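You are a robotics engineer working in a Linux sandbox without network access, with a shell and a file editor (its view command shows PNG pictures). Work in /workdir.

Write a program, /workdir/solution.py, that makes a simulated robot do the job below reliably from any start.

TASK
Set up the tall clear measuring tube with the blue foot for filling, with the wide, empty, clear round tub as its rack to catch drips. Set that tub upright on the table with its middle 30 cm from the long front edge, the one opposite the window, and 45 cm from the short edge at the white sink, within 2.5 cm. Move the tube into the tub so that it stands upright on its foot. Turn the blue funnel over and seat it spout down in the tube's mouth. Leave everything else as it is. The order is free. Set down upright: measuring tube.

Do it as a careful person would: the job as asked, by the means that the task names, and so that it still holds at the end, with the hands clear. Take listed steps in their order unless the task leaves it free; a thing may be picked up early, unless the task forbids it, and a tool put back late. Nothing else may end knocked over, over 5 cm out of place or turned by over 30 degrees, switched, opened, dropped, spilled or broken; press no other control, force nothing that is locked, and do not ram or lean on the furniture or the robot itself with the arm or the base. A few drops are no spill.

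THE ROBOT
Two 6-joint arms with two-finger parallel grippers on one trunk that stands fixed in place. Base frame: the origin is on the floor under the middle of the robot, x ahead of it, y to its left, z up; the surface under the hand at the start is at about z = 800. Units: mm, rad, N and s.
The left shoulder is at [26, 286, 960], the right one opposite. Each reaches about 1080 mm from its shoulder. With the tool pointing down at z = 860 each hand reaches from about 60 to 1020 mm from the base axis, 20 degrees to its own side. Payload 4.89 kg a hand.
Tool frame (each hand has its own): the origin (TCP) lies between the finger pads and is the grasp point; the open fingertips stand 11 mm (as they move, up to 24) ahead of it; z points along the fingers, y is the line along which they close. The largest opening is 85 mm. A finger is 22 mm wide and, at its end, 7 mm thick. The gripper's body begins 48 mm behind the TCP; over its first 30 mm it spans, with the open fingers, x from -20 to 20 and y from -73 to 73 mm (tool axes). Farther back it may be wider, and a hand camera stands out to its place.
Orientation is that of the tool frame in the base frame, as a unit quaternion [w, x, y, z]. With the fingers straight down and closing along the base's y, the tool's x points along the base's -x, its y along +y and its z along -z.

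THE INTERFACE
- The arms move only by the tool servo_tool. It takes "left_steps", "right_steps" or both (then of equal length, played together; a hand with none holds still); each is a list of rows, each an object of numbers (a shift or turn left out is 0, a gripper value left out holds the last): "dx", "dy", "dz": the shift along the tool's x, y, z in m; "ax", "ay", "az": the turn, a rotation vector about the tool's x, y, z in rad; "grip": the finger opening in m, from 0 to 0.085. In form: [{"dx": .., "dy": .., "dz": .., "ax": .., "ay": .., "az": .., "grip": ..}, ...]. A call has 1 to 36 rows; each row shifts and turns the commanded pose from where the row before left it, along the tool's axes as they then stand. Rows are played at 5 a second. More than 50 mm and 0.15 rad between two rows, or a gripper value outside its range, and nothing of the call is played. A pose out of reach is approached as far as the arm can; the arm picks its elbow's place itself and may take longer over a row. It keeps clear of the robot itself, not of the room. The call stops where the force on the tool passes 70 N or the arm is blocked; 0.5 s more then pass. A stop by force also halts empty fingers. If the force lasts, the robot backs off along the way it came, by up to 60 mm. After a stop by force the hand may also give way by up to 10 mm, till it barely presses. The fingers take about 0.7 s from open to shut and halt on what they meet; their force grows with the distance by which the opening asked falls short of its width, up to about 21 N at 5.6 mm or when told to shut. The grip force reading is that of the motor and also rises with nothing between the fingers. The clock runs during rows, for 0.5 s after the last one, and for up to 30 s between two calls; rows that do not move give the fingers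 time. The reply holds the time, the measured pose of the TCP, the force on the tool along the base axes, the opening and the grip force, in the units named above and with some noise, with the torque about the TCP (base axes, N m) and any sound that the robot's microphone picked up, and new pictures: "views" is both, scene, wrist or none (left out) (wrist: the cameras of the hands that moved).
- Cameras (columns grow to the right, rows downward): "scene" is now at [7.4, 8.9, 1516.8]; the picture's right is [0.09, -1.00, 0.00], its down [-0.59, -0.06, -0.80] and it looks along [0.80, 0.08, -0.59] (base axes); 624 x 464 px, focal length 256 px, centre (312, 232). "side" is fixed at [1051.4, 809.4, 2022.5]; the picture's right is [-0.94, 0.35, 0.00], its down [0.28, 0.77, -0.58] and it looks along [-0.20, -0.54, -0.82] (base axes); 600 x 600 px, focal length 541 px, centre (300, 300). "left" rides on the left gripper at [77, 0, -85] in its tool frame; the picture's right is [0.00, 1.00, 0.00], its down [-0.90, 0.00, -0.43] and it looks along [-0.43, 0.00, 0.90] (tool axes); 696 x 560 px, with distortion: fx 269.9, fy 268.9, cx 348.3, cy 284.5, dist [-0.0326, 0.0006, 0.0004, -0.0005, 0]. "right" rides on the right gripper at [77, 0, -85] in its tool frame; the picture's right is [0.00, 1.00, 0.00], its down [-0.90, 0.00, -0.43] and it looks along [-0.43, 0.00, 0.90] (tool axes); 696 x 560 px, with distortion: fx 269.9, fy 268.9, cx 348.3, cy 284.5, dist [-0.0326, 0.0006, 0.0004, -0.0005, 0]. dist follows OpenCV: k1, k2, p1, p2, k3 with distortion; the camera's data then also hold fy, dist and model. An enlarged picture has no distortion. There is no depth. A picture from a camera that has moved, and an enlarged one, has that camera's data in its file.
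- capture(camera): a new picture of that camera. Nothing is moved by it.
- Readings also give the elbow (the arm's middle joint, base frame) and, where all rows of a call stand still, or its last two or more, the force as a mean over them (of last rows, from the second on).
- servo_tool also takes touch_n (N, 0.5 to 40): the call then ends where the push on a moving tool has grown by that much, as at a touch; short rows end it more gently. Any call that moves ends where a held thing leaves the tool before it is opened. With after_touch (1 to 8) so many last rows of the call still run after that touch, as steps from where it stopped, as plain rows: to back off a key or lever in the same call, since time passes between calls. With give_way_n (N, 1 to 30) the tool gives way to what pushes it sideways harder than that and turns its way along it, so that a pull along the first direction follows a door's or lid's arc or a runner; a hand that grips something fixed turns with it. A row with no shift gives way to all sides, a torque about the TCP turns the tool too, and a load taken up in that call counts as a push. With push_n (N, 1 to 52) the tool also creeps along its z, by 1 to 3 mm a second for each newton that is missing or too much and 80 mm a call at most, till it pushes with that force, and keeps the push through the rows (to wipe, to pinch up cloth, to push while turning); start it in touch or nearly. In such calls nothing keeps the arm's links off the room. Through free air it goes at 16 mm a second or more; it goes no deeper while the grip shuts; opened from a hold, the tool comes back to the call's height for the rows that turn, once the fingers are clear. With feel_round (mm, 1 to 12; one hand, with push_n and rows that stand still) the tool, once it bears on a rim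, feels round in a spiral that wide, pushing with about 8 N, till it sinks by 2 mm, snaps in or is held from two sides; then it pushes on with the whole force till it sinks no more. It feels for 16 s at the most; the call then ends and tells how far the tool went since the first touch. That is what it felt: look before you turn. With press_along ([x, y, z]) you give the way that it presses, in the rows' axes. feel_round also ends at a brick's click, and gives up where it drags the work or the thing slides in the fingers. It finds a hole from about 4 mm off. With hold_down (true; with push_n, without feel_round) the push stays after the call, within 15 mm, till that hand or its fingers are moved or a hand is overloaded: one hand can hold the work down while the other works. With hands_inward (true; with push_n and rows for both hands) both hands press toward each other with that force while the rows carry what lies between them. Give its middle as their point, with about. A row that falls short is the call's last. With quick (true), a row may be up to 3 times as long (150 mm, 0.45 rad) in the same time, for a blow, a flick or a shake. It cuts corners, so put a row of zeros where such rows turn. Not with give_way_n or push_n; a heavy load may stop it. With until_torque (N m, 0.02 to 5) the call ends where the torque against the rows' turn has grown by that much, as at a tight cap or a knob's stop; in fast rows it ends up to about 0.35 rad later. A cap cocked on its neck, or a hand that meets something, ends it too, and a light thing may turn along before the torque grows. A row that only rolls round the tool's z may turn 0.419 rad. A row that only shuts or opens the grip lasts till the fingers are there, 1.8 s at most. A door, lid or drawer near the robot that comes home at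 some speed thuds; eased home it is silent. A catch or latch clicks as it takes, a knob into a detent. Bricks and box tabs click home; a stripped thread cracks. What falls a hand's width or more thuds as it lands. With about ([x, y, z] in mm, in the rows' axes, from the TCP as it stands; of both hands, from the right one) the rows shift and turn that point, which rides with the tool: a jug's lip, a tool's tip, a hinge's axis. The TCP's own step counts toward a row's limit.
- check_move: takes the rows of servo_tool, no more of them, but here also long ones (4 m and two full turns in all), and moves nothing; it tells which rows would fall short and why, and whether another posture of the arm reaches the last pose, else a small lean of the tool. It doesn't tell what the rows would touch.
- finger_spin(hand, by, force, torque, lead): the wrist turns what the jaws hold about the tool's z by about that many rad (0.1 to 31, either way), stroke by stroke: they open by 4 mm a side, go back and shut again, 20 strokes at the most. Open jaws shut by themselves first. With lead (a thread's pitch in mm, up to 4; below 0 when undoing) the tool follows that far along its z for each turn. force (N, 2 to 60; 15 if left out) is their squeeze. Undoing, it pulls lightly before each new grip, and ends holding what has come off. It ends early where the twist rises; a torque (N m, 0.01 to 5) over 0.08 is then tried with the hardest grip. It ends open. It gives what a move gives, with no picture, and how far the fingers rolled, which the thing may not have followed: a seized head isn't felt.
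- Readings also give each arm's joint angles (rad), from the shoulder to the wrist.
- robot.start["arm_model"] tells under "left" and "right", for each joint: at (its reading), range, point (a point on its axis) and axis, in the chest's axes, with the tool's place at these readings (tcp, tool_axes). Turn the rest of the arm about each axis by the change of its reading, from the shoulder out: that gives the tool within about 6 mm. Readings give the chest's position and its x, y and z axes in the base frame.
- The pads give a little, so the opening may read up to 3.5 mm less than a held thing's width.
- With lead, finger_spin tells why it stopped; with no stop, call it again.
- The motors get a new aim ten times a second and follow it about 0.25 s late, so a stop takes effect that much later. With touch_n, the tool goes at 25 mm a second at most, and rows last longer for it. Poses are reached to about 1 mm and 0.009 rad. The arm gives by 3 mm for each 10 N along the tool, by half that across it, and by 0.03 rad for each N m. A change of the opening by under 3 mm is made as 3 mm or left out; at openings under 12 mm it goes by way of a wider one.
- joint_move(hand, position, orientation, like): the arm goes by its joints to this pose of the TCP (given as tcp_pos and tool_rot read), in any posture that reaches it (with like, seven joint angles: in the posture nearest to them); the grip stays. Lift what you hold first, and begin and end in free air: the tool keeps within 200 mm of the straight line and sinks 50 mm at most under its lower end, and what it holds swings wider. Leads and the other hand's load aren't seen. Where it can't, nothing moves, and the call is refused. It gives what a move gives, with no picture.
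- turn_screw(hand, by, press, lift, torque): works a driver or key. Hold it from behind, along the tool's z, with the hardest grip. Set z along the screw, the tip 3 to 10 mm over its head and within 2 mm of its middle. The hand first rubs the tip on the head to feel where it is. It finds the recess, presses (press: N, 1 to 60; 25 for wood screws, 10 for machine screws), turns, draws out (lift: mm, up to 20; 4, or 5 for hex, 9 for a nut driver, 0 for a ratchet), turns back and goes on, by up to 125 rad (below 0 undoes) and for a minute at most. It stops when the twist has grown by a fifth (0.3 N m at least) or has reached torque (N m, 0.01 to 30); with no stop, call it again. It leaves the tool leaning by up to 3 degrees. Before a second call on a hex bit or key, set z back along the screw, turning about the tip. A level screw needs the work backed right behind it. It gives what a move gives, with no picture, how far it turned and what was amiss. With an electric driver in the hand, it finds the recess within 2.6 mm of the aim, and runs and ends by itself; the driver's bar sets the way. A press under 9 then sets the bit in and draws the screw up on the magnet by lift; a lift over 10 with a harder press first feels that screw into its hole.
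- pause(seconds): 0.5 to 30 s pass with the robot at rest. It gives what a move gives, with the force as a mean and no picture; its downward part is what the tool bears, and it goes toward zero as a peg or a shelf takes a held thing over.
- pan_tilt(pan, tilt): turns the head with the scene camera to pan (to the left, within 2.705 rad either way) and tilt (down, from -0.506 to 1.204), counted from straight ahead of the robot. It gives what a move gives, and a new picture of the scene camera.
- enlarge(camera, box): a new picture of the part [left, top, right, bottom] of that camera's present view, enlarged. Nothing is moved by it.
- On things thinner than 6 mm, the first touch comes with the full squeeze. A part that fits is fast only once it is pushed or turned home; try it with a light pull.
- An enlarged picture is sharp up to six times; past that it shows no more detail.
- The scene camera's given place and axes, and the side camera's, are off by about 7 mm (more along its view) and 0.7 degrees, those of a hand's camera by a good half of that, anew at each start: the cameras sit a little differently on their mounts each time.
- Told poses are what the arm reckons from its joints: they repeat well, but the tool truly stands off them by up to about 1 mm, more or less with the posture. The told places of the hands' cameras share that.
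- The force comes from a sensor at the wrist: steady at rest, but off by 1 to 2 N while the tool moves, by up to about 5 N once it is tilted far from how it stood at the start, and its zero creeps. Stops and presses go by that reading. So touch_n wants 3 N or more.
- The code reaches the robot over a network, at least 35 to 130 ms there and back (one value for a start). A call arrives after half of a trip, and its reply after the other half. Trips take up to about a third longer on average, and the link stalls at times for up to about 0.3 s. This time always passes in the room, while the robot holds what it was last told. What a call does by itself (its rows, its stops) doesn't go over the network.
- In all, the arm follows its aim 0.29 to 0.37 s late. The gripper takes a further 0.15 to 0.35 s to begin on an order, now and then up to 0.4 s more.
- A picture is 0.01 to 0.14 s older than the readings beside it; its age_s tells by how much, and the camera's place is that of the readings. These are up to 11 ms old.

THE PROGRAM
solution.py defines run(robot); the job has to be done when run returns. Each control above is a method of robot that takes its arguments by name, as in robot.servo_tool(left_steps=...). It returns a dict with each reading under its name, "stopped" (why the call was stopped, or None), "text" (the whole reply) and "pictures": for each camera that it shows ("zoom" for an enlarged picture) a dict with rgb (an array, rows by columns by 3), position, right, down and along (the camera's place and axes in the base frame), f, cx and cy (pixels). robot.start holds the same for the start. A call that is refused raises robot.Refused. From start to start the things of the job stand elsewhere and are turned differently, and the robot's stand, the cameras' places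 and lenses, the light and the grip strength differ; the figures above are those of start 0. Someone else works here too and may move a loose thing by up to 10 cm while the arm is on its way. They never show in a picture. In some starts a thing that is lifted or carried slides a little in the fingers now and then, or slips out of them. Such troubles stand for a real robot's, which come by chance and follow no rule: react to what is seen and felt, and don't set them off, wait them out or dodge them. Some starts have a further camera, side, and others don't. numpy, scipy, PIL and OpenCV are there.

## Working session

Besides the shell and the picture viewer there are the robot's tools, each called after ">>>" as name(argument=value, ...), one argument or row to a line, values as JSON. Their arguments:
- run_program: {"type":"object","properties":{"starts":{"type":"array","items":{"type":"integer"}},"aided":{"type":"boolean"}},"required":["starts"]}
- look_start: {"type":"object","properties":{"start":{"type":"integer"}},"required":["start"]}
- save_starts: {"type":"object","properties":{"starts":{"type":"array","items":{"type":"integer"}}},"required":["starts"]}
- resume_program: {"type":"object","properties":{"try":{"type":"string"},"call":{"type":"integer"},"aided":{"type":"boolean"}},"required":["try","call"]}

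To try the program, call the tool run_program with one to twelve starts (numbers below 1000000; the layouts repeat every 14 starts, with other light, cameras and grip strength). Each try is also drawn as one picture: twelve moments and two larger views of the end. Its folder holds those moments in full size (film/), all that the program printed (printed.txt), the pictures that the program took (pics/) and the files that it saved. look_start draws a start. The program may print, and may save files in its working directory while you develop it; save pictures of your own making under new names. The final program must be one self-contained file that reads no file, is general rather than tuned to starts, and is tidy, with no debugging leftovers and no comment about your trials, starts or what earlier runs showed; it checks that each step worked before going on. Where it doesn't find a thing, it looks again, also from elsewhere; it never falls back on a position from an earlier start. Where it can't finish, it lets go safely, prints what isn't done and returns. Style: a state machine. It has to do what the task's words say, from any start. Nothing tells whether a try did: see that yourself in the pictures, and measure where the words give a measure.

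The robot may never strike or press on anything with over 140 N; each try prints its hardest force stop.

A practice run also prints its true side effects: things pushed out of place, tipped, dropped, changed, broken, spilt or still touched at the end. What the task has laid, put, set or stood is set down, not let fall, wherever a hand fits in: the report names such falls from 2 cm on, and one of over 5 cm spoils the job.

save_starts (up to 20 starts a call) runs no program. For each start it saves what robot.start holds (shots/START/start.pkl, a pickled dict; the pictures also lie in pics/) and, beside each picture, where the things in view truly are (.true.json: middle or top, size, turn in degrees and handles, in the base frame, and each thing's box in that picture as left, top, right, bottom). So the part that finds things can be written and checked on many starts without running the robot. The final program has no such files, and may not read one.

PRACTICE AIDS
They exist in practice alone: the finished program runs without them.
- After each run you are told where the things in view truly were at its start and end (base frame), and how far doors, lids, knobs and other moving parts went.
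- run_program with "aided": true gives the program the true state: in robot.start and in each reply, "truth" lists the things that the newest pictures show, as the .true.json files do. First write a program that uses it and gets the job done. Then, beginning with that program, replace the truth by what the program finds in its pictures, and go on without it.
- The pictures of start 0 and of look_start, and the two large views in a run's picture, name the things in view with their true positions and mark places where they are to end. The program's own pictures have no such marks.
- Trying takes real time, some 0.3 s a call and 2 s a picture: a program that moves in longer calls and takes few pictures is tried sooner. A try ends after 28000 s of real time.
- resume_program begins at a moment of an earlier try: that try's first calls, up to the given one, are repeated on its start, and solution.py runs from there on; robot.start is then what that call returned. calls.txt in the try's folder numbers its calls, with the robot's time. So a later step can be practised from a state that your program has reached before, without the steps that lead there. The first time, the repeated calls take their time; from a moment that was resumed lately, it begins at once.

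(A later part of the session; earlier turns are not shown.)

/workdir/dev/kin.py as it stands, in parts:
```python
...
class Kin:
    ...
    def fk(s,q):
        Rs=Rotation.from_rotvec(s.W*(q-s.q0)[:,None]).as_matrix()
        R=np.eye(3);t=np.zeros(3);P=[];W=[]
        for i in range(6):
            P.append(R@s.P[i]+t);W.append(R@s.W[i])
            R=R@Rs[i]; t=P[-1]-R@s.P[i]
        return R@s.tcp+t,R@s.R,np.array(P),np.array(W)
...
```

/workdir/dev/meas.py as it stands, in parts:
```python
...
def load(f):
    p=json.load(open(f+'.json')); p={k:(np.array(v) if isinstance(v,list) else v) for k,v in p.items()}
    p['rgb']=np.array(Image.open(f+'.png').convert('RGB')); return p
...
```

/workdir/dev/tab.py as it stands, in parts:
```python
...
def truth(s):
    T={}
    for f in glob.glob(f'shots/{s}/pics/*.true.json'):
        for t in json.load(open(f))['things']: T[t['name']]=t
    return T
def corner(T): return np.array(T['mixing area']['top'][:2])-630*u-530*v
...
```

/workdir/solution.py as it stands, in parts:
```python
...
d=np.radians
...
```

View /workdir/dev/o.png

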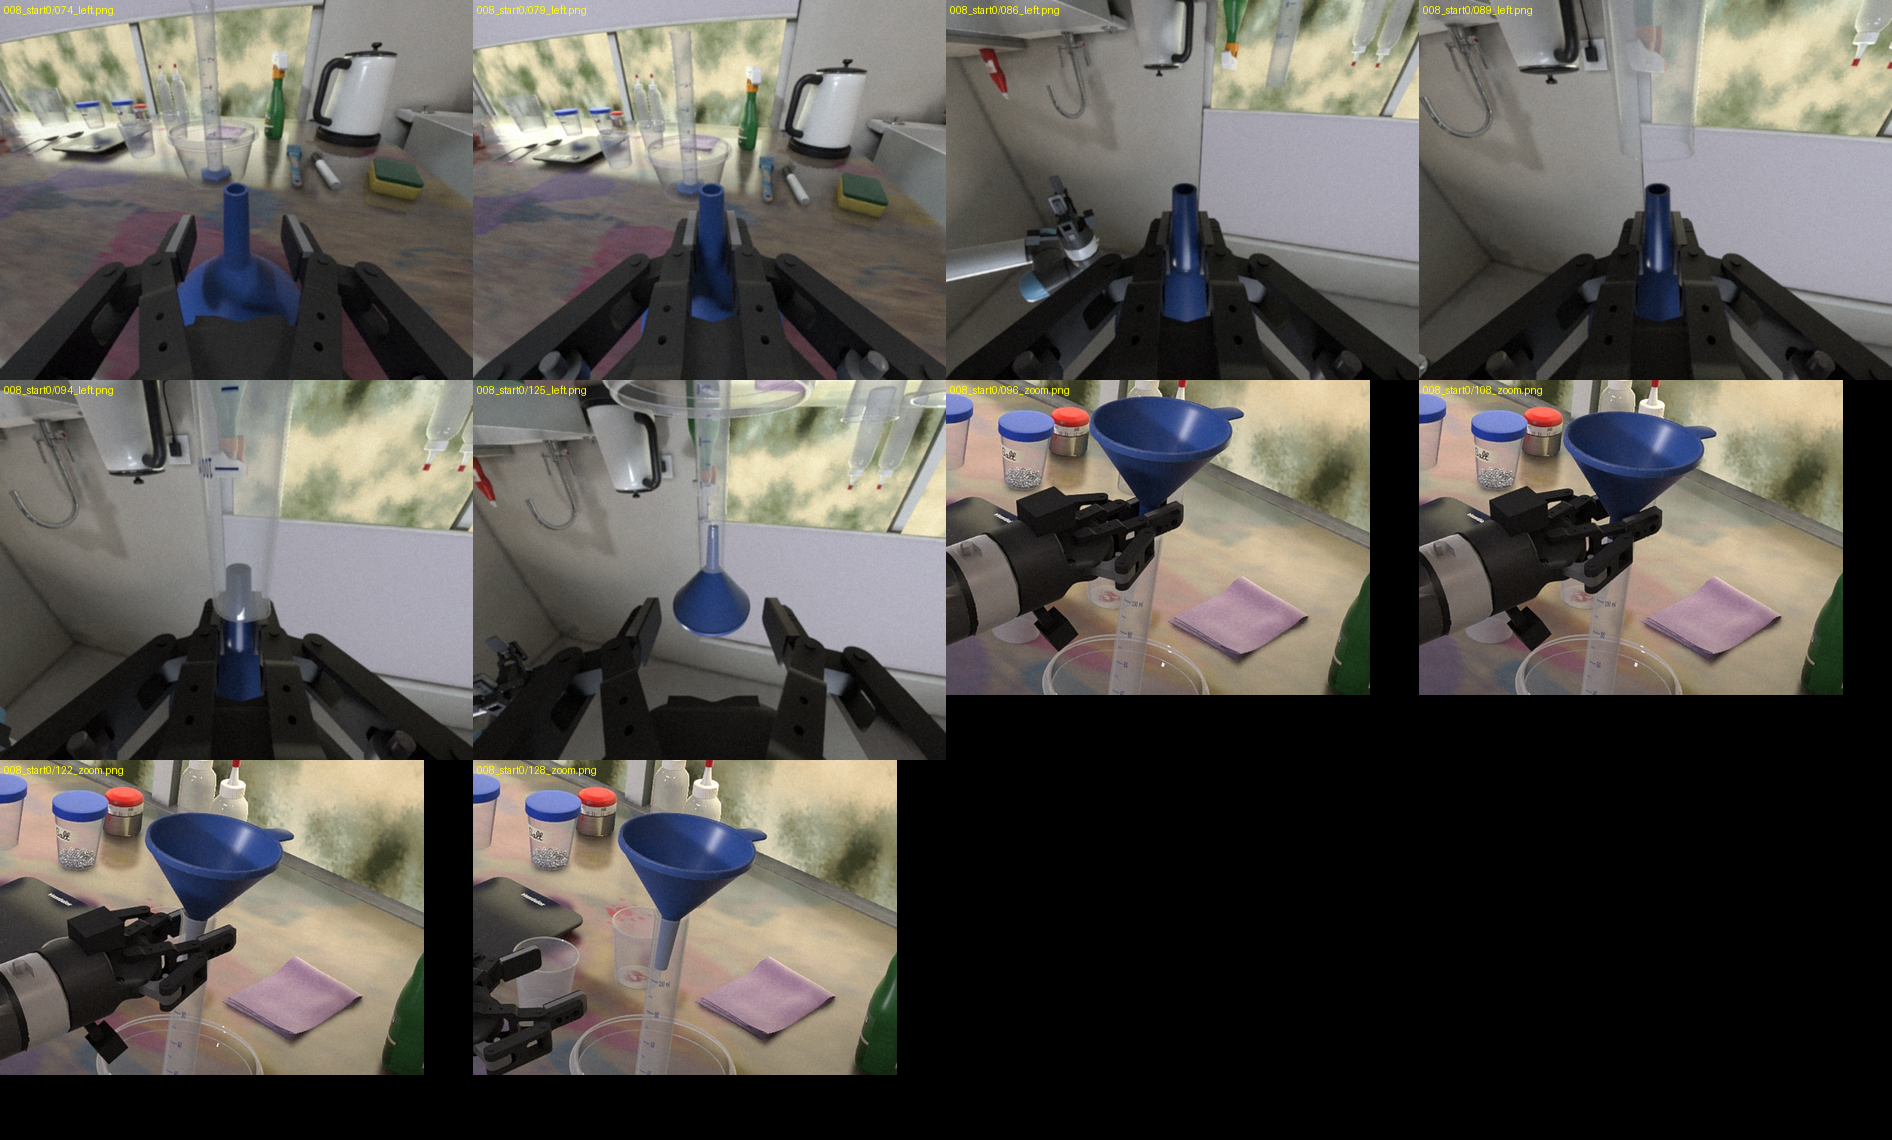

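```bash
cd /workdir
mkdir -p src; cat > src/10_geometry.py <<'E'


# ---------------------------------------------------------------- geometry

UP = np.array([0.0, 0.0, 1.0])


def unit(vector):
    return np.asarray(vector, float) / np.linalg.norm(vector)


def level(angle):
    """The level unit vector with this heading."""
    return np.array([np.cos(angle), np.sin(angle), 0.0])


def turn(rotation_vector):
    return cv2.Rodrigues(np.asarray(rotation_vector, float))[0]


def turn_between(first, second):
    """The rotation vector from one pose to another, in the axes of the first."""
    return Rotation.from_matrix(first[:3, :3].T @ second[:3, :3]).as_rotvec()


def make_pose(axes=np.eye(3), position=(0, 0, 0)):
    pose = np.eye(4)
    pose[:3, :3], pose[:3, 3] = axes, position
    return pose


def axis_pose(position, axis=UP):
    """The pose of a round thing whose own z runs along axis."""
    axis = unit(axis)
    x = unit(np.cross([0, 1, 0] if abs(axis[1]) < 0.9 else [1, 0, 0], axis))
    return make_pose(np.column_stack([x, np.cross(axis, x), axis]), position)


def tool_axes(heading, pitch, camera_up=False):
    """Tool axes for fingers that point along heading, pitched down, and close level."""
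    z = level(heading) * np.cos(pitch) - UP * np.sin(pitch)
    y = level(heading + np.pi / 2) * (-1 if camera_up else 1)
    return np.column_stack([np.cross(y, z), y, z])


def shifted(pose, shift):
    return make_pose(pose[:3, :3], pose[:3, 3] + shift)


def backed(pose, distance):
    return shifted(pose, -distance * pose[:3, 2])


def spun(pose, angle):
    return pose @ make_pose(turn(UP * angle))


def apply(pose, points):
    return np.asarray(points, float) @ pose[:3, :3].T + pose[:3, 3]


def angle_between(first, second):
    return float(np.arccos(np.clip(unit(first) @ unit(second), -1, 1)))


def level_distance(first, second):
    return float(np.linalg.norm(np.asarray(first)[:2] - np.asarray(second)[:2]))


def ring(radius, height, count=24):
    angles = np.arange(count) * 2 * np.pi / count
    return np.column_stack([radius * np.cos(angles), radius * np.sin(angles),
                            np.full(count, float(height))])


def balls(*groups):
    """Rows of x, y, z, radius, from pairs of points and their radius."""
    return np.vstack([np.column_stack([np.atleast_2d(points), np.full(len(np.atleast_2d(points)), radius)])
                      for points, radius in groups]).astype(float)


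def moved_balls(pose, group):
    return np.column_stack([apply(pose, group[:, :3]), group[:, 3]])


def gap_between(first, second):
    if len(first) == 0 or len(second) == 0:
        return np.inf
    return float((cdist(first[:, :3], second[:, :3]) - first[:, 3:] - second[:, 3]).min())
E
cat > src/00_head.py <<'E'
"""Set up the measuring tube for filling: tub at its place, tube in the tub, funnel in the tube.

Lengths are in mm and angles in rad, in the robot's base frame unless said otherwise.
"""
import itertools
from collections import namedtuple
from enum import Enum, auto

import cv2
import numpy as np
from scipy.optimize import least_squares, minimize
from scipy.spatial.distance import cdist
from scipy.spatial.transform import Rotation

rad = np.radians
E
cat > src/30_arm.py <<'E'


# ---------------------------------------------------------------- the arms

class Trouble(Exception):
    """A step did not go as planned; the job looks again and decides anew."""


class Link:
    """The robot, with its latest readings."""

    def __init__(self, robot):
        self.robot = robot
        self.readings = dict(robot.start)

    def call(self, control, **arguments):
        try:
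            reply = getattr(self.robot, control)(**arguments)
        except self.robot.Refused as refusal:
            raise Trouble(f"{control} was refused: {refusal}") from refusal
        self.readings.update(reply)
        return reply


class Arm:
    """One arm: its kinematics, its bulk and its moves.

    The wrist has two postures. The plain one reaches farthest with the fingers down; the
    flipped one carries the wrist above the hand, so that level fingers get near the table.
    """

    MOVING = [0, 1, 3, 4, 5, 6]
    HAND = balls(([(0, y, -58) for y in (-55, -28, 0, 28, 55)], 22),
                 ([(0, 0, z) for z in (-100, -135, -170, -205)], 44),
                 ((0, 0, -242), 52), ((85, 0, -95), 26), ((-48, 0, -90), 28))
    CAMERA = np.array([77.0, 0.0, -85.0])

    def __init__(self, link, name):
        self.link, self.name = link, name
        self.side = 1 if name == "left" else -1
        model = link.readings["arm_model"][name]
        points = np.array(model["point"])[self.MOVING]
        across = unit(model["axis"][1])
        self.limits = np.array(model["range"])[self.MOVING]
        self.base = points[0] + link.readings["chest position"]
        self.upper = np.linalg.norm(np.cross(points[2] - points[1], across))
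        self.fore = np.linalg.norm(points[3] - points[2])
        self.offset = abs((points[4] - points[0]) @ across)
        self.wrist = abs((points[5] - points[4]) @ unit(model["axis"][5]))
        self.hand = abs((np.array(model["tcp"]) - points[4]) @ unit(model["axis"][6]))

    # -- readings

    @property
    def pose(self):
        w, x, y, z = self.link.readings[f"{self.name}_tool_rot"]
        return make_pose(Rotation.from_quat([x, y, z, w]).as_matrix(),
                         self.link.readings[f"{self.name}_tcp_pos"])

    @property
    def joints(self):
        return np.array(self.link.readings[f"{self.name}_joint angles"])[self.MOVING]

    @property
    def flipped(self):
        return bool(self.joints[4] < 0)

    @property
    def opening(self):
        return self.link.readings[f"{self.name}_width"]

    # -- kinematics

    def forward(self, q):
        """The tool's pose, the elbow and the forearm's end at these joint angles."""
        ahead = level(-self.side * q[0])
        inward = -self.side * np.array([-ahead[1], ahead[0], 0.0])
        elbow = self.base + self.upper * (np.sin(q[1]) * ahead + np.cos(q[1]) * UP)
        end = elbow + self.fore * (np.sin(q[1] + q[2]) * ahead + np.cos(q[1] + q[2]) * UP)
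        pitch = q[1] + q[2] - q[3]
        swivel = np.cos(pitch) * ahead - np.sin(pitch) * UP
        z = np.cos(q[4]) * inward - np.sin(q[4]) * (np.sin(pitch) * ahead + np.cos(pitch) * UP)
        axes = np.column_stack([-swivel, np.cross(swivel, z), z]) @ turn(-self.side * q[5] * UP)
        tcp = end + self.offset * inward + self.wrist * swivel + self.hand * z
        return make_pose(axes, tcp), elbow, end

    def solve(self, pose, flipped):
        """Joint angles for a tool pose, or None if it lies at or past the arm's limits."""
        x, z = pose[:3, 0], pose[:3, 2]
        centre = pose[:3, 3] - self.hand * z - self.base
        distance = np.hypot(centre[0], centre[1])
        if distance < self.offset + 60:
            return None
        heading = np.arctan2(centre[1], centre[0]) + self.side * np.arcsin(self.offset / distance)
        ahead = level(heading)
        inward = -self.side * level(heading + np.pi / 2)
        bend = np.arccos(np.clip(z @ inward, -1, 1)) * (-1 if flipped else 1)
        if not 0.35 < abs(bend) < 2.75:
            return None
        pitch = np.arctan2(-(z @ ahead) / np.sin(bend), -z[2] / np.sin(bend))
        swivel = np.cos(pitch) * ahead - np.sin(pitch) * UP
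        end = centre - self.wrist * swivel
        out, high = end @ ahead, end[2]
        cosine = (out ** 2 + high ** 2 - self.upper ** 2 - self.fore ** 2) / (2 * self.upper * self.fore)
        if abs(cosine) > 0.965:
            return None
        elbow = np.arccos(cosine)
        shoulder = np.arctan2(out, high) - np.arctan2(self.fore * np.sin(elbow),
                                                      self.upper + self.fore * cosine)
        wrist = (shoulder + elbow - pitch - self.limits[3, 0]) % (2 * np.pi) + self.limits[3, 0]
        roll = -self.side * np.arctan2(np.cross(x, swivel) @ z, -(swivel @ x))
        q = np.array([-self.side * heading, shoulder, elbow, wrist, bend, roll])
        inside = np.all(q > self.limits[:, 0] + 0.03) and np.all(q < self.limits[:, 1] - 0.03)
        return q if inside else None

    def bulk(self, q, opening):
        """Balls that cover the forearm, the wrist and the hand, and balls for the fingers."""
        pose, elbow, end = self.forward(q)
        centre = pose[:3, 3] - self.hand * pose[:3, 2]
        inward = -self.side * level(np.pi / 2 - self.side * q[0])
        joint = end + self.offset * inward
        arm = balls((np.linspace(elbow, end, 7), 52), (np.linspace(end, joint, 3), 55),
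                    ((joint + centre) / 2, 50))
        fingers = balls(([(0, side * (opening / 2 + 5), 4) for side in (-1, 1)], 12),
                        ([(0, side * (opening / 2 + 12), -24) for side in (-1, 1)], 16))
        return np.vstack([arm, moved_balls(pose, self.HAND)]), moved_balls(pose, fingers)

    # -- moves

    def follow(self, poses, step=45.0, swing=0.13, **options):
        """Play a finely sampled way with a soft start and end. Tell why it stopped, if it did."""
        poses = [self.pose] + list(poses)
        lengths = [max(np.linalg.norm(b[:3, 3] - a[:3, 3]) / step,
                       np.linalg.norm(turn_between(a, b)) / swing, 1e-6)
                   for a, b in zip(poses, poses[1:])]
        marks = np.concatenate([[0], np.cumsum(lengths)])
        count = int(np.ceil(marks[-1])) + 2
        pace = np.minimum(1, np.minimum(np.arange(1, count + 1), np.arange(count, 0, -1)) / 3)
        while pace.sum() < marks[-1]:
            pace = np.insert(pace, len(pace) // 2, 1.0)
        rows, last = [], poses[0]
        for mark in np.cumsum(pace) / pace.sum() * marks[-1]:
            i = min(np.searchsorted(marks, mark, "right") - 1, len(lengths) - 1)
            part = (mark - marks[i]) / lengths[i]
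            a, b = poses[i], poses[i + 1]
            here = make_pose(a[:3, :3] @ turn(part * turn_between(a, b)),
                             a[:3, 3] + part * (b[:3, 3] - a[:3, 3]))
            values = np.concatenate([last[:3, :3].T @ (here[:3, 3] - last[:3, 3]) / 1000,
                                     turn_between(last, here)])
            rows.append(dict(zip(("dx", "dy", "dz", "ax", "ay", "az"), values.tolist())))
            last = here
        for first in range(0, len(rows), 36):
            reply = self.link.call("servo_tool", **{f"{self.name}_steps": rows[first:first + 36]}, **options)
            if reply["stopped"]:
                return reply["stopped"]
        miss = np.linalg.norm(self.pose[:3, 3] - poses[-1][:3, 3])
        if miss > 12 or np.linalg.norm(turn_between(self.pose, poses[-1])) > 0.06:
            return "it fell short of its aim"
        return None

    def go(self, poses, **options):
        stopped = self.follow(poses, **options)
        if stopped:
            raise Trouble(f"the {self.name} arm stopped: {stopped}")

    def glide(self, pose, step=20.0):
        """Go straight to a pose."""
        self.go([pose], step=step, swing=0.08)

    def feel(self, pose, step=2.0):
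        """Go slowly and straight toward a pose. Tell whether something was met on the way."""
        return self.follow([pose], step=step, swing=0.02, touch_n=3.0) is not None

    def grip(self, *openings):
        """Set the fingers to these openings, one after the other."""
        rows = [row for opening in openings for row in ({"grip": opening / 1000}, {})]
        self.link.call("servo_tool", **{f"{self.name}_steps": rows + [{}]})

    def home(self, flipped):
        """A pose high up and off to the arm's own side."""
        if flipped:
            return make_pose(tool_axes(-0.3 * self.side, rad(25), True), (560, 330 * self.side, 1240))
        return make_pose(tool_axes(0, rad(90)), (440, 340 * self.side, 1260))

    def flip(self):
        """From the home pose of one wrist posture to that of the other."""
        flipped = not self.flipped
        pose = self.home(flipped)
        x, y, z, w = Rotation.from_matrix(pose[:3, :3]).as_quat().tolist()
        self.link.call("joint_move", hand=self.name, position=pose[:3, 3].tolist(), orientation=[w, x, y, z],
                       like=np.insert(self.solve(pose, flipped), 2, 0.0).tolist())
        if self.flipped != flipped:
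            raise Trouble(f"the {self.name} wrist did not change its posture")
E
cat > dev/t2.py <<'E'
import pickle,sys
exec(''.join(open(f'src/{f}.py').read() for f in ('00_head','10_geometry','30_arm')))
sys.path.insert(0,'dev'); from kin import Kin
np.set_printoptions(precision=2,suppress=True,linewidth=200)
class R: start=pickle.load(open('shots/5/start.pkl','rb'))
l=Link(R)
for n in ('left','right'):
    a=Arm(l,n); k=Kin(R.start,n); print(a.base,a.upper,a.fore,a.offset,a.wrist,a.hand, a.forward(a.joints)[0][:3,3]-a.pose[:3,3], a.solve(a.pose,False)-a.joints)
    e=[];f=[]
    for i in range(300):
        q=np.random.uniform([-.5,-.3,.6,-1,-2.5,-3],[1,1,2.3,4.5,2.5,3])
        T=a.forward(q)[0]; p,RR,_,_=k.fk(q); e.append([np.abs(T[:3,3]-p).max(),np.abs(T[:3,:3]-RR).max()])
        s=a.solve(T,q[4]<0)
        if s is not None: f.append(np.abs(s-q).max())
    print(np.max(e,0),len(f),np.sort(f)[-5:], a.solve(a.home(True),True),a.solve(a.home(False),False))
E
python3 dev/t2.py
```

```text
[ 60. 420. 960.] 425.0236451403862 391.99225757660065 133.9767535781154 99.979298150558 242.01861515962773 [-0.12 -0.04 -0.4 ] [-0. -0. -0.  0. -0. -0.]
[0.1 0. ] 259 [0. 0. 0. 0. 0.] [-0.39 -0.18  1.63 -0.67 -0.96 -0.34] [-0.14 -0.25  1.48  1.23  1.57 -0.14]
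[  60. -420.  960.] 424.9780941914993 392.02003775317405 134.05146377793028 99.95085093506144 242.09134363092227 [-0.39  0.    0.16] [-0.  0. -0.  0. -0. -0.]
[0.26 0.  ] 260 [0. 0. 0. 0. 0.] [-0.39 -0.19  1.63 -0.67 -0.95 -0.34] [-0.14 -0.25  1.48  1.23  1.57 -0.14]
```

```bash
cd /workdir; cat > src/20_things.py <<'E'


# ---------------------------------------------------------------- the three things
# Each has its own frame: z is its axis, and the origin lies on the face that it first stands on.

TABLE_Z = 800.0
GOAL_FROM_SINK_EDGE, GOAL_FROM_FRONT_EDGE = 450.0, 300.0
HEADINGS = rad(np.arange(0, 360, 10))


class Tub:
    name = "tub"
    floor = 4.0
    opening, held_widths = 44.0, (5.0, 24.0)
    lift = 140.0
    bulk = balls((ring(72, 82, 20), 13), (ring(60, 50, 14), 14), (ring(44, 14, 12), 14))

    @staticmethod
    def grasps():
        """Pinches of the rim from above, the pads along the sloping wall, with their costs."""
        slope = rad(8)
        for angle, side, lean in itertools.product(HEADINGS, (1, -1), rad([0, -18, 18, -35, 35])):
            out = level(angle)
            z = -np.cos(slope) * UP - np.sin(slope) * out
            y = side * (np.cos(slope) * out - np.sin(slope) * UP)
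            axes = np.column_stack([np.cross(y, z), y, z]) @ turn([0, lean, 0])
            yield make_pose(axes, 74 * out + 80 * UP), 1.5 * abs(lean)


class Tube:
    name = "tube"
    height = 250.0
    opening, held_widths = 80.0, (24.0, 36.0)
    lift = 140.0
    bulk = balls((np.outer(np.arange(20, 241, 20), UP), 17), (ring(22, 11, 6), 11))

    @staticmethod
    def grasps():
        """Grips just under the mouth, slanting down so that the hand's camera sees the foot."""
        for angle, (pitch, cost), camera_up in itertools.product(
                HEADINGS, ((60, 0.0), (45, 0.5), (30, 1.0)), (False, True)):
            yield make_pose(tool_axes(angle, rad(pitch), camera_up), 220 * UP), cost + 2 * camera_up


class Funnel:
    name = "funnel"
    height = 125.0
    opening, held_widths = 64.0, (9.0, 26.0)
    lift = 140.0
    bulk = balls((ring(50, 12, 14), 12), (ring(26, 32, 8), 14), ((0, 0, 52), 18),
                 (np.outer([75, 90, 105, 118], UP), 9))

    @staticmethod
    def grasps():
        """Grips across the root of the spout, with the hand's camera on the side of the tip."""
        for angle in HEADINGS:
            yield make_pose(tool_axes(angle, rad(8), True), 85 * UP), 0.0


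class Table:
    """The table's corner at the sink, and the directions of the front and the sink edge from it."""

    def __init__(self, corner, heading):
        self.corner = np.array([corner[0], corner[1], TABLE_Z])
        self.heading = heading
        self.along, self.inward = level(heading), level(heading - np.pi / 2)

    def point(self, along, inward):
        return self.corner + np.multiply.outer(along, self.along) + np.multiply.outer(inward, self.inward)

    def coordinates(self, points):
        offset = np.asarray(points) - self.corner
        return offset @ self.along, offset @ self.inward

    @property
    def goal(self):
        return self.point(GOAL_FROM_SINK_EDGE, GOAL_FROM_FRONT_EDGE)
E
cat > src/40_plan.py <<'E'


# ---------------------------------------------------------------- planning

Plan = namedtuple("Plan", "arm flipped tool")
APPROACH = 115.0


class Planner:
    """Chooses grips, viewpoints and ways that keep clear of all that is known."""

    def __init__(self, arms):
        self.arms = arms
        self.table = None
        self.poses = {}

    def obstacles(self, arm, ignore=()):
        groups = [moved_balls(pose, thing.bulk) for thing, pose in self.poses.items() if thing not in ignore]
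        for other in self.arms:
            if other is not arm:
                groups.extend(other.bulk(other.joints, other.opening))
        return np.vstack(groups)

    def headroom(self, group):
        """The least gap over the table, and over the other things that stand toward the window."""
        ground = np.full(len(group), TABLE_Z)
        if self.table:
            inward = self.table.coordinates(group[:, :3])[1] + group[:, 3]
            ground += np.interp(inward, [400, 430, 560], [0, 90, 280])
        return float((group[:, 2] - group[:, 3] - ground).min())

    def clearance(self, arm, q, opening, obstacles, load=None):
        body, fingers = arm.bulk(q, opening)
        parts = [body, fingers] + ([] if load is None else [moved_balls(arm.forward(q)[0], load)])
        group = np.vstack(parts)
        return min(self.headroom(group), gap_between(group, obstacles))

    def strain(self, arm, flipped, poses, opening, obstacles):
        """The cost of going straight through these tool poses, or None if that can't be done."""
        qs = [arm.solve(pose, flipped) for pose in poses]
        if any(q is None for q in qs) or np.abs(np.diff(qs, axis=0)).max(initial=0) > 1.5:
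            return None
        gap = np.inf
        for q in qs:
            body, fingers = arm.bulk(q, opening)
            gap = min(gap, self.headroom(body), gap_between(np.vstack([body, fingers]), obstacles))
        if gap < 4:
            return None
        qs = np.array(qs)
        return (max(0, 40 - gap) / 20 + 3 * max(0, 0.9 - qs[:, 2].min()) + 2 * max(0, qs[:, 2].max() - 2.3)
                + 0.4 * np.abs(np.abs(qs[:, 4]) - np.pi / 2).max() ** 2 + 0.08 * np.abs(qs[:, 5]).max())

    def best_put(self, arm, flipped, thing, in_hand, target, ignore=()):
        """The cheapest tool pose that brings a held thing to the target, at any turn about its axis."""
        obstacles = self.obstacles(arm, (thing,) + tuple(ignore))
        options = []
        for angle in HEADINGS:
            tool = spun(target, angle) @ np.linalg.inv(in_hand)
            above = shifted(tool, UP * (60 if target[2, 2] < 0 else thing.lift))
            cost = self.strain(arm, flipped, [above, tool, backed(tool, APPROACH)], thing.opening, obstacles)
            if cost is not None:
                options.append((cost, tool))
        return min(options, key=lambda option: option[0], default=(None, None))

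    def best_grip(self, thing, target, ignore=()):
        """The arm, wrist posture and tool pose with which to take a thing to its target."""
        options = []
        for arm, flipped in itertools.product(self.arms, (False, True)):
            obstacles = self.obstacles(arm, (thing,))
            for grasp, cost in thing.grasps():
                tool = self.poses[thing] @ grasp
                way = [backed(tool, APPROACH), tool, shifted(tool, UP * thing.lift)]
                strain = self.strain(arm, flipped, way, thing.opening, obstacles)
                if strain is not None:
                    options.append((cost + strain + 0.7 * (flipped != arm.flipped), Plan(arm, flipped, tool)))
        best, least, puts = None, np.inf, {}
        for cost, plan in sorted(options, key=lambda option: option[0]):
            if cost >= least:
                break
            in_hand = np.linalg.inv(plan.tool) @ self.poses[thing]
            kind = (plan.arm, plan.flipped, tuple(in_hand[:3, 2:].round(1).ravel()))
            if kind not in puts:
                puts[kind] = self.best_put(plan.arm, plan.flipped, thing, in_hand, target, ignore)[0]
            if puts[kind] is not None and cost + puts[kind] < least:
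                best, least = plan, cost + puts[kind]
        if best is None:
            raise Trouble(f"no hand can take the {thing.name} where it lies")
        return best

    def best_view(self, arm, point, heading, pitch, distance):
        """A tool pose near the wish from which the hand's camera sees the point past the fingers."""
        obstacles, options = self.obstacles(arm), []
        for swing, dip, farther in itertools.product(rad(np.arange(-60, 61, 15)), rad([0, -12, 12, -25, 25]),
                                                     (0, 70, 150, 300)):
            axes = tool_axes(heading + swing, pitch + dip, arm.flipped)
            tool = make_pose(axes, point - (distance + farther) * axes[:, 2] - axes @ arm.CAMERA)
            strain = self.strain(arm, arm.flipped, [tool], 85, obstacles)
            if strain is not None:
                options.append((strain + 1.5 * abs(swing) + 1.5 * abs(dip) + farther / 150, tool))
        if not options:
            raise Trouble(f"the {arm.name} hand finds no place to look from")
        return min(options, key=lambda option: option[0])[1]

    def travel(self, arm, tool, flipped=None, held=None, in_hand=None):
        """Go through free air to a tool pose, by the shortest of a few ways that is clear."""
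        if flipped is not None and flipped != arm.flipped:
            self.travel(arm, arm.home(arm.flipped))
            arm.flip()
        start, end = arm.joints, arm.solve(tool, arm.flipped)
        if end is None:
            raise Trouble(f"the {arm.name} arm can't reach where it should go")
        obstacles = self.obstacles(arm, (held,))
        load = None if held is None else moved_balls(in_hand, held.bulk)

        def clearance(q):
            return self.clearance(arm, q, arm.opening, obstacles, load)

        def beside(pose):
            ways = [shifted(pose, UP * rise) for rise in (80, 160, 260)]
            ways += [shifted(backed(pose, back), UP * rise) for back in (80, 160) for rise in (0, 120, 240)]
            return [[]] + [[q] for q in (arm.solve(way, arm.flipped) for way in ways) if q is not None]

        home = arm.solve(arm.home(arm.flipped), arm.flipped)
        routes = [np.array([start] + first + middle + last + [end])
                  for first in beside(arm.pose) for middle in ([], [home]) for last in beside(tool)]
        routes.sort(key=lambda route: np.linalg.norm(np.diff(route, axis=0) * [2, 2, 1.5, 1, 1, 0.3], axis=1).sum())
        at_start, at_end = clearance(start) - 3, clearance(end) - 3
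        for margin, route in itertools.product((40, 20, 8), routes):
            qs = np.vstack([np.linspace(a, b, int(np.abs(b - a).max() / 0.05) + 2)[1:]
                            for a, b in zip(route, route[1:])])
            if all(clearance(q) >= min(margin, at_start + 80 * np.abs(q - start).max(),
                                       at_end + 80 * np.abs(q - end).max()) for q in qs):
                poses = [arm.forward(q)[0] for q in qs[:-1]] + [tool]
                return arm.go(poses, step=45 if held is None else 32)
        raise Trouble(f"no clear way for the {arm.name} arm")
E
cat > dev/aid1.py <<'E'
import pickle
np.set_printoptions(precision=1,suppress=True,linewidth=200)
NAMES={'clean dye tub':Tub,'measuring cylinder':Tube,'funnel':Funnel}
def run(robot):
    link=Link(robot); L,R=arms=[Arm(link,'left'),Arm(link,'right')]; P=Planner(arms); T={}; log=[]
    def note(r,tag,cam=None):
        for t in r.get('truth') or []:
            old=T.get(t['name']); T[t['name']]=t
            if t['name'] in NAMES and (old is None or old!=t): print('    ',tag,NAMES[t['name']].name,t['centre'],t['yaw'],'tilt',t['tilt'],t['foot_top_z'])
        for n,th in NAMES.items():
            if n in T:
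                t=T[n]; c=np.array(t['centre']); 
                if th is Funnel: c=c-10*level(rad(t['yaw']))
                c[2]=t['foot_top_z'][0]; P.poses[th]=axis_pose(c)
        if cam:
            p=dict(r['pictures'][cam]); p['rgb']=cv2.imencode('.png',p['rgb'])[1]
            log.append(dict(tag=tag,cam=cam,pic=p,truth={k:v for k,v in T.items() if k in NAMES or k=='mixing area'},tools={a.name:(a.pose,a.opening) for a in arms}))
    def look(a,tag):
        n=a if isinstance(a,str) else a.name
        note(link.call('capture',camera=n),tag,n)
    note(robot.start,'start')
    for c in ('left','right','scene'): note(robot.start,'start',c)
    U=level(np.pi/4); V=level(-np.pi/4)
    P.table=Table(np.array(T['mixing area']['top'])-630*U-530*V,np.pi/4); G=P.table.goal; print('goal',G)
    def bearing(a,p): d=p-a.base; return np.arctan2(d[1],d[0])
    try:
        for a,views in ((R,[((150,120),45,80,480),((350,150),-30,65,450),((150,300),70,60,420),((450,200),20,55,400)]),(L,[((500,120),-45,80,480),((850,150),10,60,450),((800,150),-70,65,420),((450,200),-20,55,400)])):
            for uv,h,pi,dist in views:
                P.travel(a,P.best_view(a,P.table.point(*uv),rad(h),rad(pi),dist)); look(a,'survey')
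            P.travel(a,a.home(False))
        for th in (Tub,Tube,Funnel):
            if th is Tub: target=axis_pose(G); ign=()
            elif th is Tube: target=shifted(P.poses[Tub],UP*4); ign=()
            else: target=axis_pose(P.poses[Tube][:3,3]+UP*(250+18+85),-UP); ign=(Tube,)
            for k in range(4):
                plan=P.best_grip(th,target,ign); a=plan.arm; o=R if a is L else L
                print(th.name,a.name,plan.flipped,a.solve(plan.tool,plan.flipped).round(2).tolist())
                before=P.poses[th][:3,3].copy()
                P.travel(a,backed(plan.tool,APPROACH),plan.flipped); a.grip(th.opening); look(a,'pre_'+th.name)
                if level_distance(before,P.poses[th][:3,3])>3: print('MOVED at pre',th.name); continue
                a.glide(backed(plan.tool,55)); look(a,'mid_'+th.name)
                if level_distance(before,P.poses[th][:3,3])>3: print('MOVED at mid',th.name); a.glide(backed(plan.tool,APPROACH)); continue
                a.glide(plan.tool); look(a,'at_'+th.name)
                if level_distance(before,P.poses[th][:3,3])>3: print('MOVED at grasp',th.name); a.glide(backed(plan.tool,APPROACH)); continue
                break
            in_hand=np.linalg.inv(plan.tool)@P.poses[th]
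            a.grip(0); print('width',a.opening)
            def held(tag):
                look(a,tag+'_'+th.name); t=T[[n for n in NAMES if NAMES[n] is th][0]]
                print('  in hand',tag,apply(np.linalg.inv(a.pose),t['centre']),'tilt',t['tilt'],'w',a.opening)
            held('gripped')
            a.glide(shifted(plan.tool,UP*th.lift),15); held('lifted')
            tool=P.best_put(a,a.flipped,th,in_hand,target,ign)[1]
            P.travel(a,shifted(tool,UP*(60 if th is Funnel else th.lift)),held=th,in_hand=in_hand); held('above')
            pt=target[:3,3]+UP*{Tub:100,Tube:180,Funnel:-90}[th]
            if th is not Tub:
                P.travel(o,P.best_view(o,pt,bearing(o,pt),rad(35),380)); look(o,'watch_above_'+th.name)
            if th is Funnel:
                a.glide(shifted(tool,UP*32),10); held('near'); look(o,'watch_near_'+th.name)
                print('touch',a.feel(tool,3)); held('in'); look(o,'watch_in_'+th.name)
                a.grip(20,24,28,32,36); look(o,'watch_open_'+th.name)
                a.glide(shifted(tool,-UP*38),2); a.grip(70); look(o,'watch_let_'+th.name)
            else:
                a.glide(shifted(tool,UP*20),15); held('near')
                if th is Tube: look(o,'watch_near_'+th.name)
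                print('touch',a.feel(shifted(tool,-UP*8)),a.pose[2,3]-tool[2,3]); held('down'); a.grip(th.opening)
            a.glide(backed(a.pose,APPROACH)); look(a,'post_'+th.name)
            if th is not Tub: look(o,'watch_post_'+th.name)
            if th is Funnel:
                pt=G+UP*170; P.travel(a,P.best_view(a,pt,bearing(a,pt),rad(35),420)); look(a,'end')
            else:
                P.travel(a,a.home(a.flipped)); P.travel(o,o.home(o.flipped))
    except Trouble as e:
        print('TROUBLE',e,L.pose[:3,3],R.pose[:3,3],L.opening,R.opening); link.call('pause',seconds=1.5); print(link.readings['text'][-300:])
        for c in ('left','right','scene'): look(c,'trouble')
    pickle.dump(log,open('log.pkl','wb'))
E
cat src/{00,10,20,30,40}*.py dev/aid1.py > solution.py
cat > dev/t3.py <<'E'
import pickle,sys,time
exec(''.join(open(f'src/{f}.py').read() for f in ('00_head','10_geometry','20_things','30_arm','40_plan')))
sys.path.insert(0,'dev'); from tab import truth,corner
np.set_printoptions(precision=2,suppress=True,linewidth=200)
for s in range(14):
    class R: start=pickle.load(open(f'shots/{s}/start.pkl','rb'))
    l=Link(R); arms=[Arm(l,'left'),Arm(l,'right')]; P=Planner(arms); T=truth(s)
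    for a in arms: l.readings[a.name+'_joint angles']=np.insert(a.solve(a.home(False),False),2,0)
    P.table=Table(corner(T),np.pi/4); G=P.table.goal
    for n,th in {'clean dye tub':Tub,'measuring cylinder':Tube,'funnel':Funnel}.items(): P.poses[th]=axis_pose(T[n]['centre'][:2]+[800])
    for th,target,ign in ((Tub,axis_pose(G),()),(Tube,axis_pose(G+4*UP),()),(Funnel,axis_pose(G+357*UP,-UP),(Tube,))):
        t=time.time()
        try: p=P.best_grip(th,target,ign)
        except Trouble as e: print(s,e); continue
        ih=np.linalg.inv(p.tool)@P.poses[th]; c,tool=P.best_put(p.arm,p.flipped,th,ih,target,ign)
        print(s,th.name,p.arm.name,p.flipped,p.arm.solve(p.tool,p.flipped),p.tool[:3,2],'put',round(c,2),p.arm.solve(tool,p.flipped),round(time.time()-t,1))
        P.poses[th]=target
E
python3 dev/t3.py
```

```text
0 tub left False [-0.04  0.71  1.29  1.99  1.43 -0.04] [-0.   -0.14 -0.99] put 0.35 [0.42 0.86 1.04 2.04 1.53 1.29] 0.4
0 tube right False [0.24 0.04 2.08 2.64 1.6  0.06] [ 0.49  0.09 -0.87] put 0.01 [0.26 0.59 1.32 2.43 1.61 0.07] 0.3
0 funnel left False [0.03 0.95 1.14 0.81 0.51 0.25] [-0.5  -0.86 -0.14] put 0.01 [0.42 1.02 1.21 3.95 1.47 0.01] 0.1
1 tub left False [-0.01  0.8   1.13  1.93  1.43 -0.01] [-0.   -0.14 -0.99] put 0.36 [0.44 0.86 1.05 2.05 1.56 1.49] 0.3
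1 tube right False [ 0.32 -0.03  2.15  2.65  1.56 -0.02] [ 0.47  0.17 -0.87] put 0.01 [0.26 0.59 1.32 2.43 1.61 0.07] 0.3
1 funnel left False [0.01 0.91 1.23 0.97 0.36 0.38] [-0.34 -0.93 -0.14] put 0.01 [0.42 1.03 1.21 3.95 1.47 0.01] 0.0
2 tub left False [-0.07  0.98  1.06  2.67  1.62  0.3 ] [ 0.58  0.09 -0.81] put 0.04 [ 0.3   0.91  1.19  2.68  1.33 -0.1 ] 0.2
2 tube right False [ 0.38 -0.23  2.3   2.53  1.84  0.49] [ 0.49 -0.09 -0.87] put 0.01 [0.26 0.59 1.32 2.43 1.61 0.07] 0.4
2 funnel left False [0.06 0.98 1.07 0.79 0.48 0.27] [-0.5  -0.86 -0.14] put 0.01 [0.42 1.02 1.21 3.95 1.47 0.01] 0.1
3 tub left False [-0.19  0.87  1.11  2.33  1.55  0.36] [ 0.33  0.04 -0.94] put 0.02 [0.41 0.87 1.11 2.32 1.51 0.26] 0.3
3 tube right False [ 0.36 -0.24  2.31  2.53  1.83  0.47] [ 0.49 -0.09 -0.87] put 0.0 [0.22 0.48 1.49 2.5  1.59 0.04] 0.4
3 funnel left False [0.02 0.9  1.25 0.99 0.36 0.39] [-0.34 -0.93 -0.14] put 0.0 [0.49 1.01 1.23 3.96 1.54 0.  ] 0.0
4 tub left False [-0.14  0.75  1.22  1.97  1.43  0.03] [ 0.02 -0.14 -0.99] put 0.22 [0.47 0.84 1.08 2.06 1.54 1.35] 0.3
4 tube right False [ 0.55 -0.26  2.27  2.28  2.03  1.01] [ 0.43 -0.25 -0.87] put 0.0 [0.22 0.48 1.49 2.49 1.59 0.04] 0.4
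4 funnel left False [-0.05  1.    1.03  0.82  0.42  0.32] [-0.34 -0.93 -0.14] put 0.0 [0.49 1.01 1.24 3.96 1.54 0.  ] 0.1
5 tub left False [-0.1   0.79  1.17  2.06  1.47  0.78] [ 0.11 -0.09 -0.99] put 0.22 [0.48 0.84 1.08 2.06 1.54 1.35] 0.3
5 tube right False [ 0.08 -0.14  2.25  2.63  1.61  0.07] [ 0.5   0.   -0.87] put 0.0 [0.22 0.48 1.49 2.5  1.59 0.04] 0.3
5 funnel left False [0.01 0.92 1.2  0.95 0.37 0.37] [-0.34 -0.93 -0.14] put 0.0 [0.49 1.01 1.23 3.96 1.54 0.  ] 0.0
6 tub left False [-0.03  0.81  1.13  2.07  1.5   1.03] [ 0.12 -0.07 -0.99] put 0.06 [0.33 0.79 1.16 2.04 1.46 0.68] 0.3
6 tube right False [ 0.24 -0.21  2.3   2.6   1.69  0.21] [ 0.5   0.   -0.87] put 0.0 [ 0.29  0.54  1.4   2.46  1.54 -0.05] 0.4
6 funnel left False [-0.19  0.9   1.23  0.83  0.55  0.23] [-0.34 -0.93 -0.14] put 0.01 [ 0.46  0.95  1.38  4.04  1.68 -0.02] 0.0
7 tub left False [-0.03  1.15  0.72  2.47  1.74  0.49] [ 0.55  0.19 -0.81] put 0.04 [0.37 0.99 1.05 2.65 1.67 0.38] 0.2
7 tube right False [ 0.1  -0.04  2.16  2.64  1.62  0.09] [ 0.5   0.   -0.87] put 0.46 [ 0.21  0.74  1.07  2.32  1.5  -0.12] 0.3
7 funnel left True [ 0.15  0.89  1.25  0.43 -1.54 -0.  ] [ 0.98 -0.17 -0.14] put 1.28 [ 0.23  0.96  0.78  0.37 -0.77 -2.99] 0.0
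8 tub left False [-0.04  0.94  0.98  2.25  1.66  0.67] [ 0.32  0.1  -0.94] put 0.02 [0.4  0.87 1.11 2.32 1.51 0.26] 0.2
8 tube right False [ 0.32  0.11  2.01  2.64  1.56 -0.02] [ 0.47  0.17 -0.87] put 0.0 [0.22 0.48 1.49 2.49 1.59 0.04] 0.3
8 funnel left False [0.03 0.9  1.24 0.85 0.51 0.25] [-0.5  -0.86 -0.14] put 0.0 [0.49 1.01 1.24 3.96 1.54 0.  ] 0.0
9 tub left False [-0.19  0.78  1.18  1.97  1.43  0.16] [ 0.05 -0.13 -0.99] put 0.06 [0.33 0.79 1.16 2.04 1.46 0.68] 0.3
9 tube right False [ 0.16 -0.04  2.16  2.64  1.56 -0.01] [ 0.49  0.09 -0.87] put 0.0 [ 0.29  0.54  1.4   2.46  1.54 -0.05] 0.3
9 funnel left False [-0.16  0.85  1.33  0.89  0.52  0.25] [-0.34 -0.93 -0.14] put 0.01 [ 0.46  0.95  1.38  4.04  1.68 -0.02] 0.1
10 tub right False [0.23 0.8  1.14 1.97 1.43 0.23] [ 0.    0.14 -0.99] put 0.02 [0.12 0.65 1.4  2.07 1.43 0.13] 0.4
10 tube left False [ 0.63  0.35  1.7   2.57  1.54 -0.06] [ 0.38 -0.32 -0.87] put 0.0 [ 0.48  0.65  1.21  2.39  1.55 -0.04] 0.3
10 funnel left False [0.03 0.9  1.23 0.78 0.68 0.17] [-0.64 -0.76 -0.14] put 0.0 [0.47 0.92 1.44 4.07 1.52 0.01] 0.0
11 tub left False [-0.14  1.08  0.85  2.53  1.78  0.53] [ 0.51  0.28 -0.81] put 0.05 [ 0.25  0.95  1.11  2.63  1.3  -0.15] 0.2
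11 tube right False [0.44 0.43 1.58 2.53 1.62 0.08] [ 0.47  0.17 -0.87] put 0.14 [ 0.27  0.69  1.15  2.36  1.53 -0.07] 0.3
11 funnel left True [ 0.1   0.69  1.65  0.62 -1.67  0.01] [ 0.99  0.   -0.14] put 0.62 [ 0.2   0.82  1.04  0.5  -0.73 -2.98] 0.0
12 tub left False [-0.1   0.98  1.06  2.67  1.6   0.28] [ 0.58  0.09 -0.81] put 0.01 [0.33 0.89 1.25 2.75 1.45 0.07] 0.2
12 tube right False [ 0.08 -0.2   2.29  2.62  1.52 -0.08] [ 0.49  0.09 -0.87] put 0.01 [0.26 0.59 1.32 2.43 1.61 0.07] 0.3
12 funnel left False [-0.16  0.93  1.2   0.96  0.36  0.38] [-0.17 -0.98 -0.14] put 0.01 [0.42 1.02 1.21 3.95 1.47 0.01] 0.0
13 tub left False [-0.13  0.82  1.13  2.05  1.49  0.92] [ 0.12 -0.07 -0.99] put 0.05 [0.38 0.79 1.16 2.03 1.45 0.55] 0.3
13 tube left False [0.77 0.35 1.69 2.57 1.61 0.07] [ 0.38 -0.32 -0.87] put 0.0 [ 0.48  0.65  1.21  2.39  1.55 -0.04] 0.4
13 funnel left False [-0.01  0.93  1.17  0.8   0.55  0.23] [-0.5  -0.86 -0.14] put 0.0 [0.47 0.92 1.44 4.07 1.52 0.01] 0.0
```

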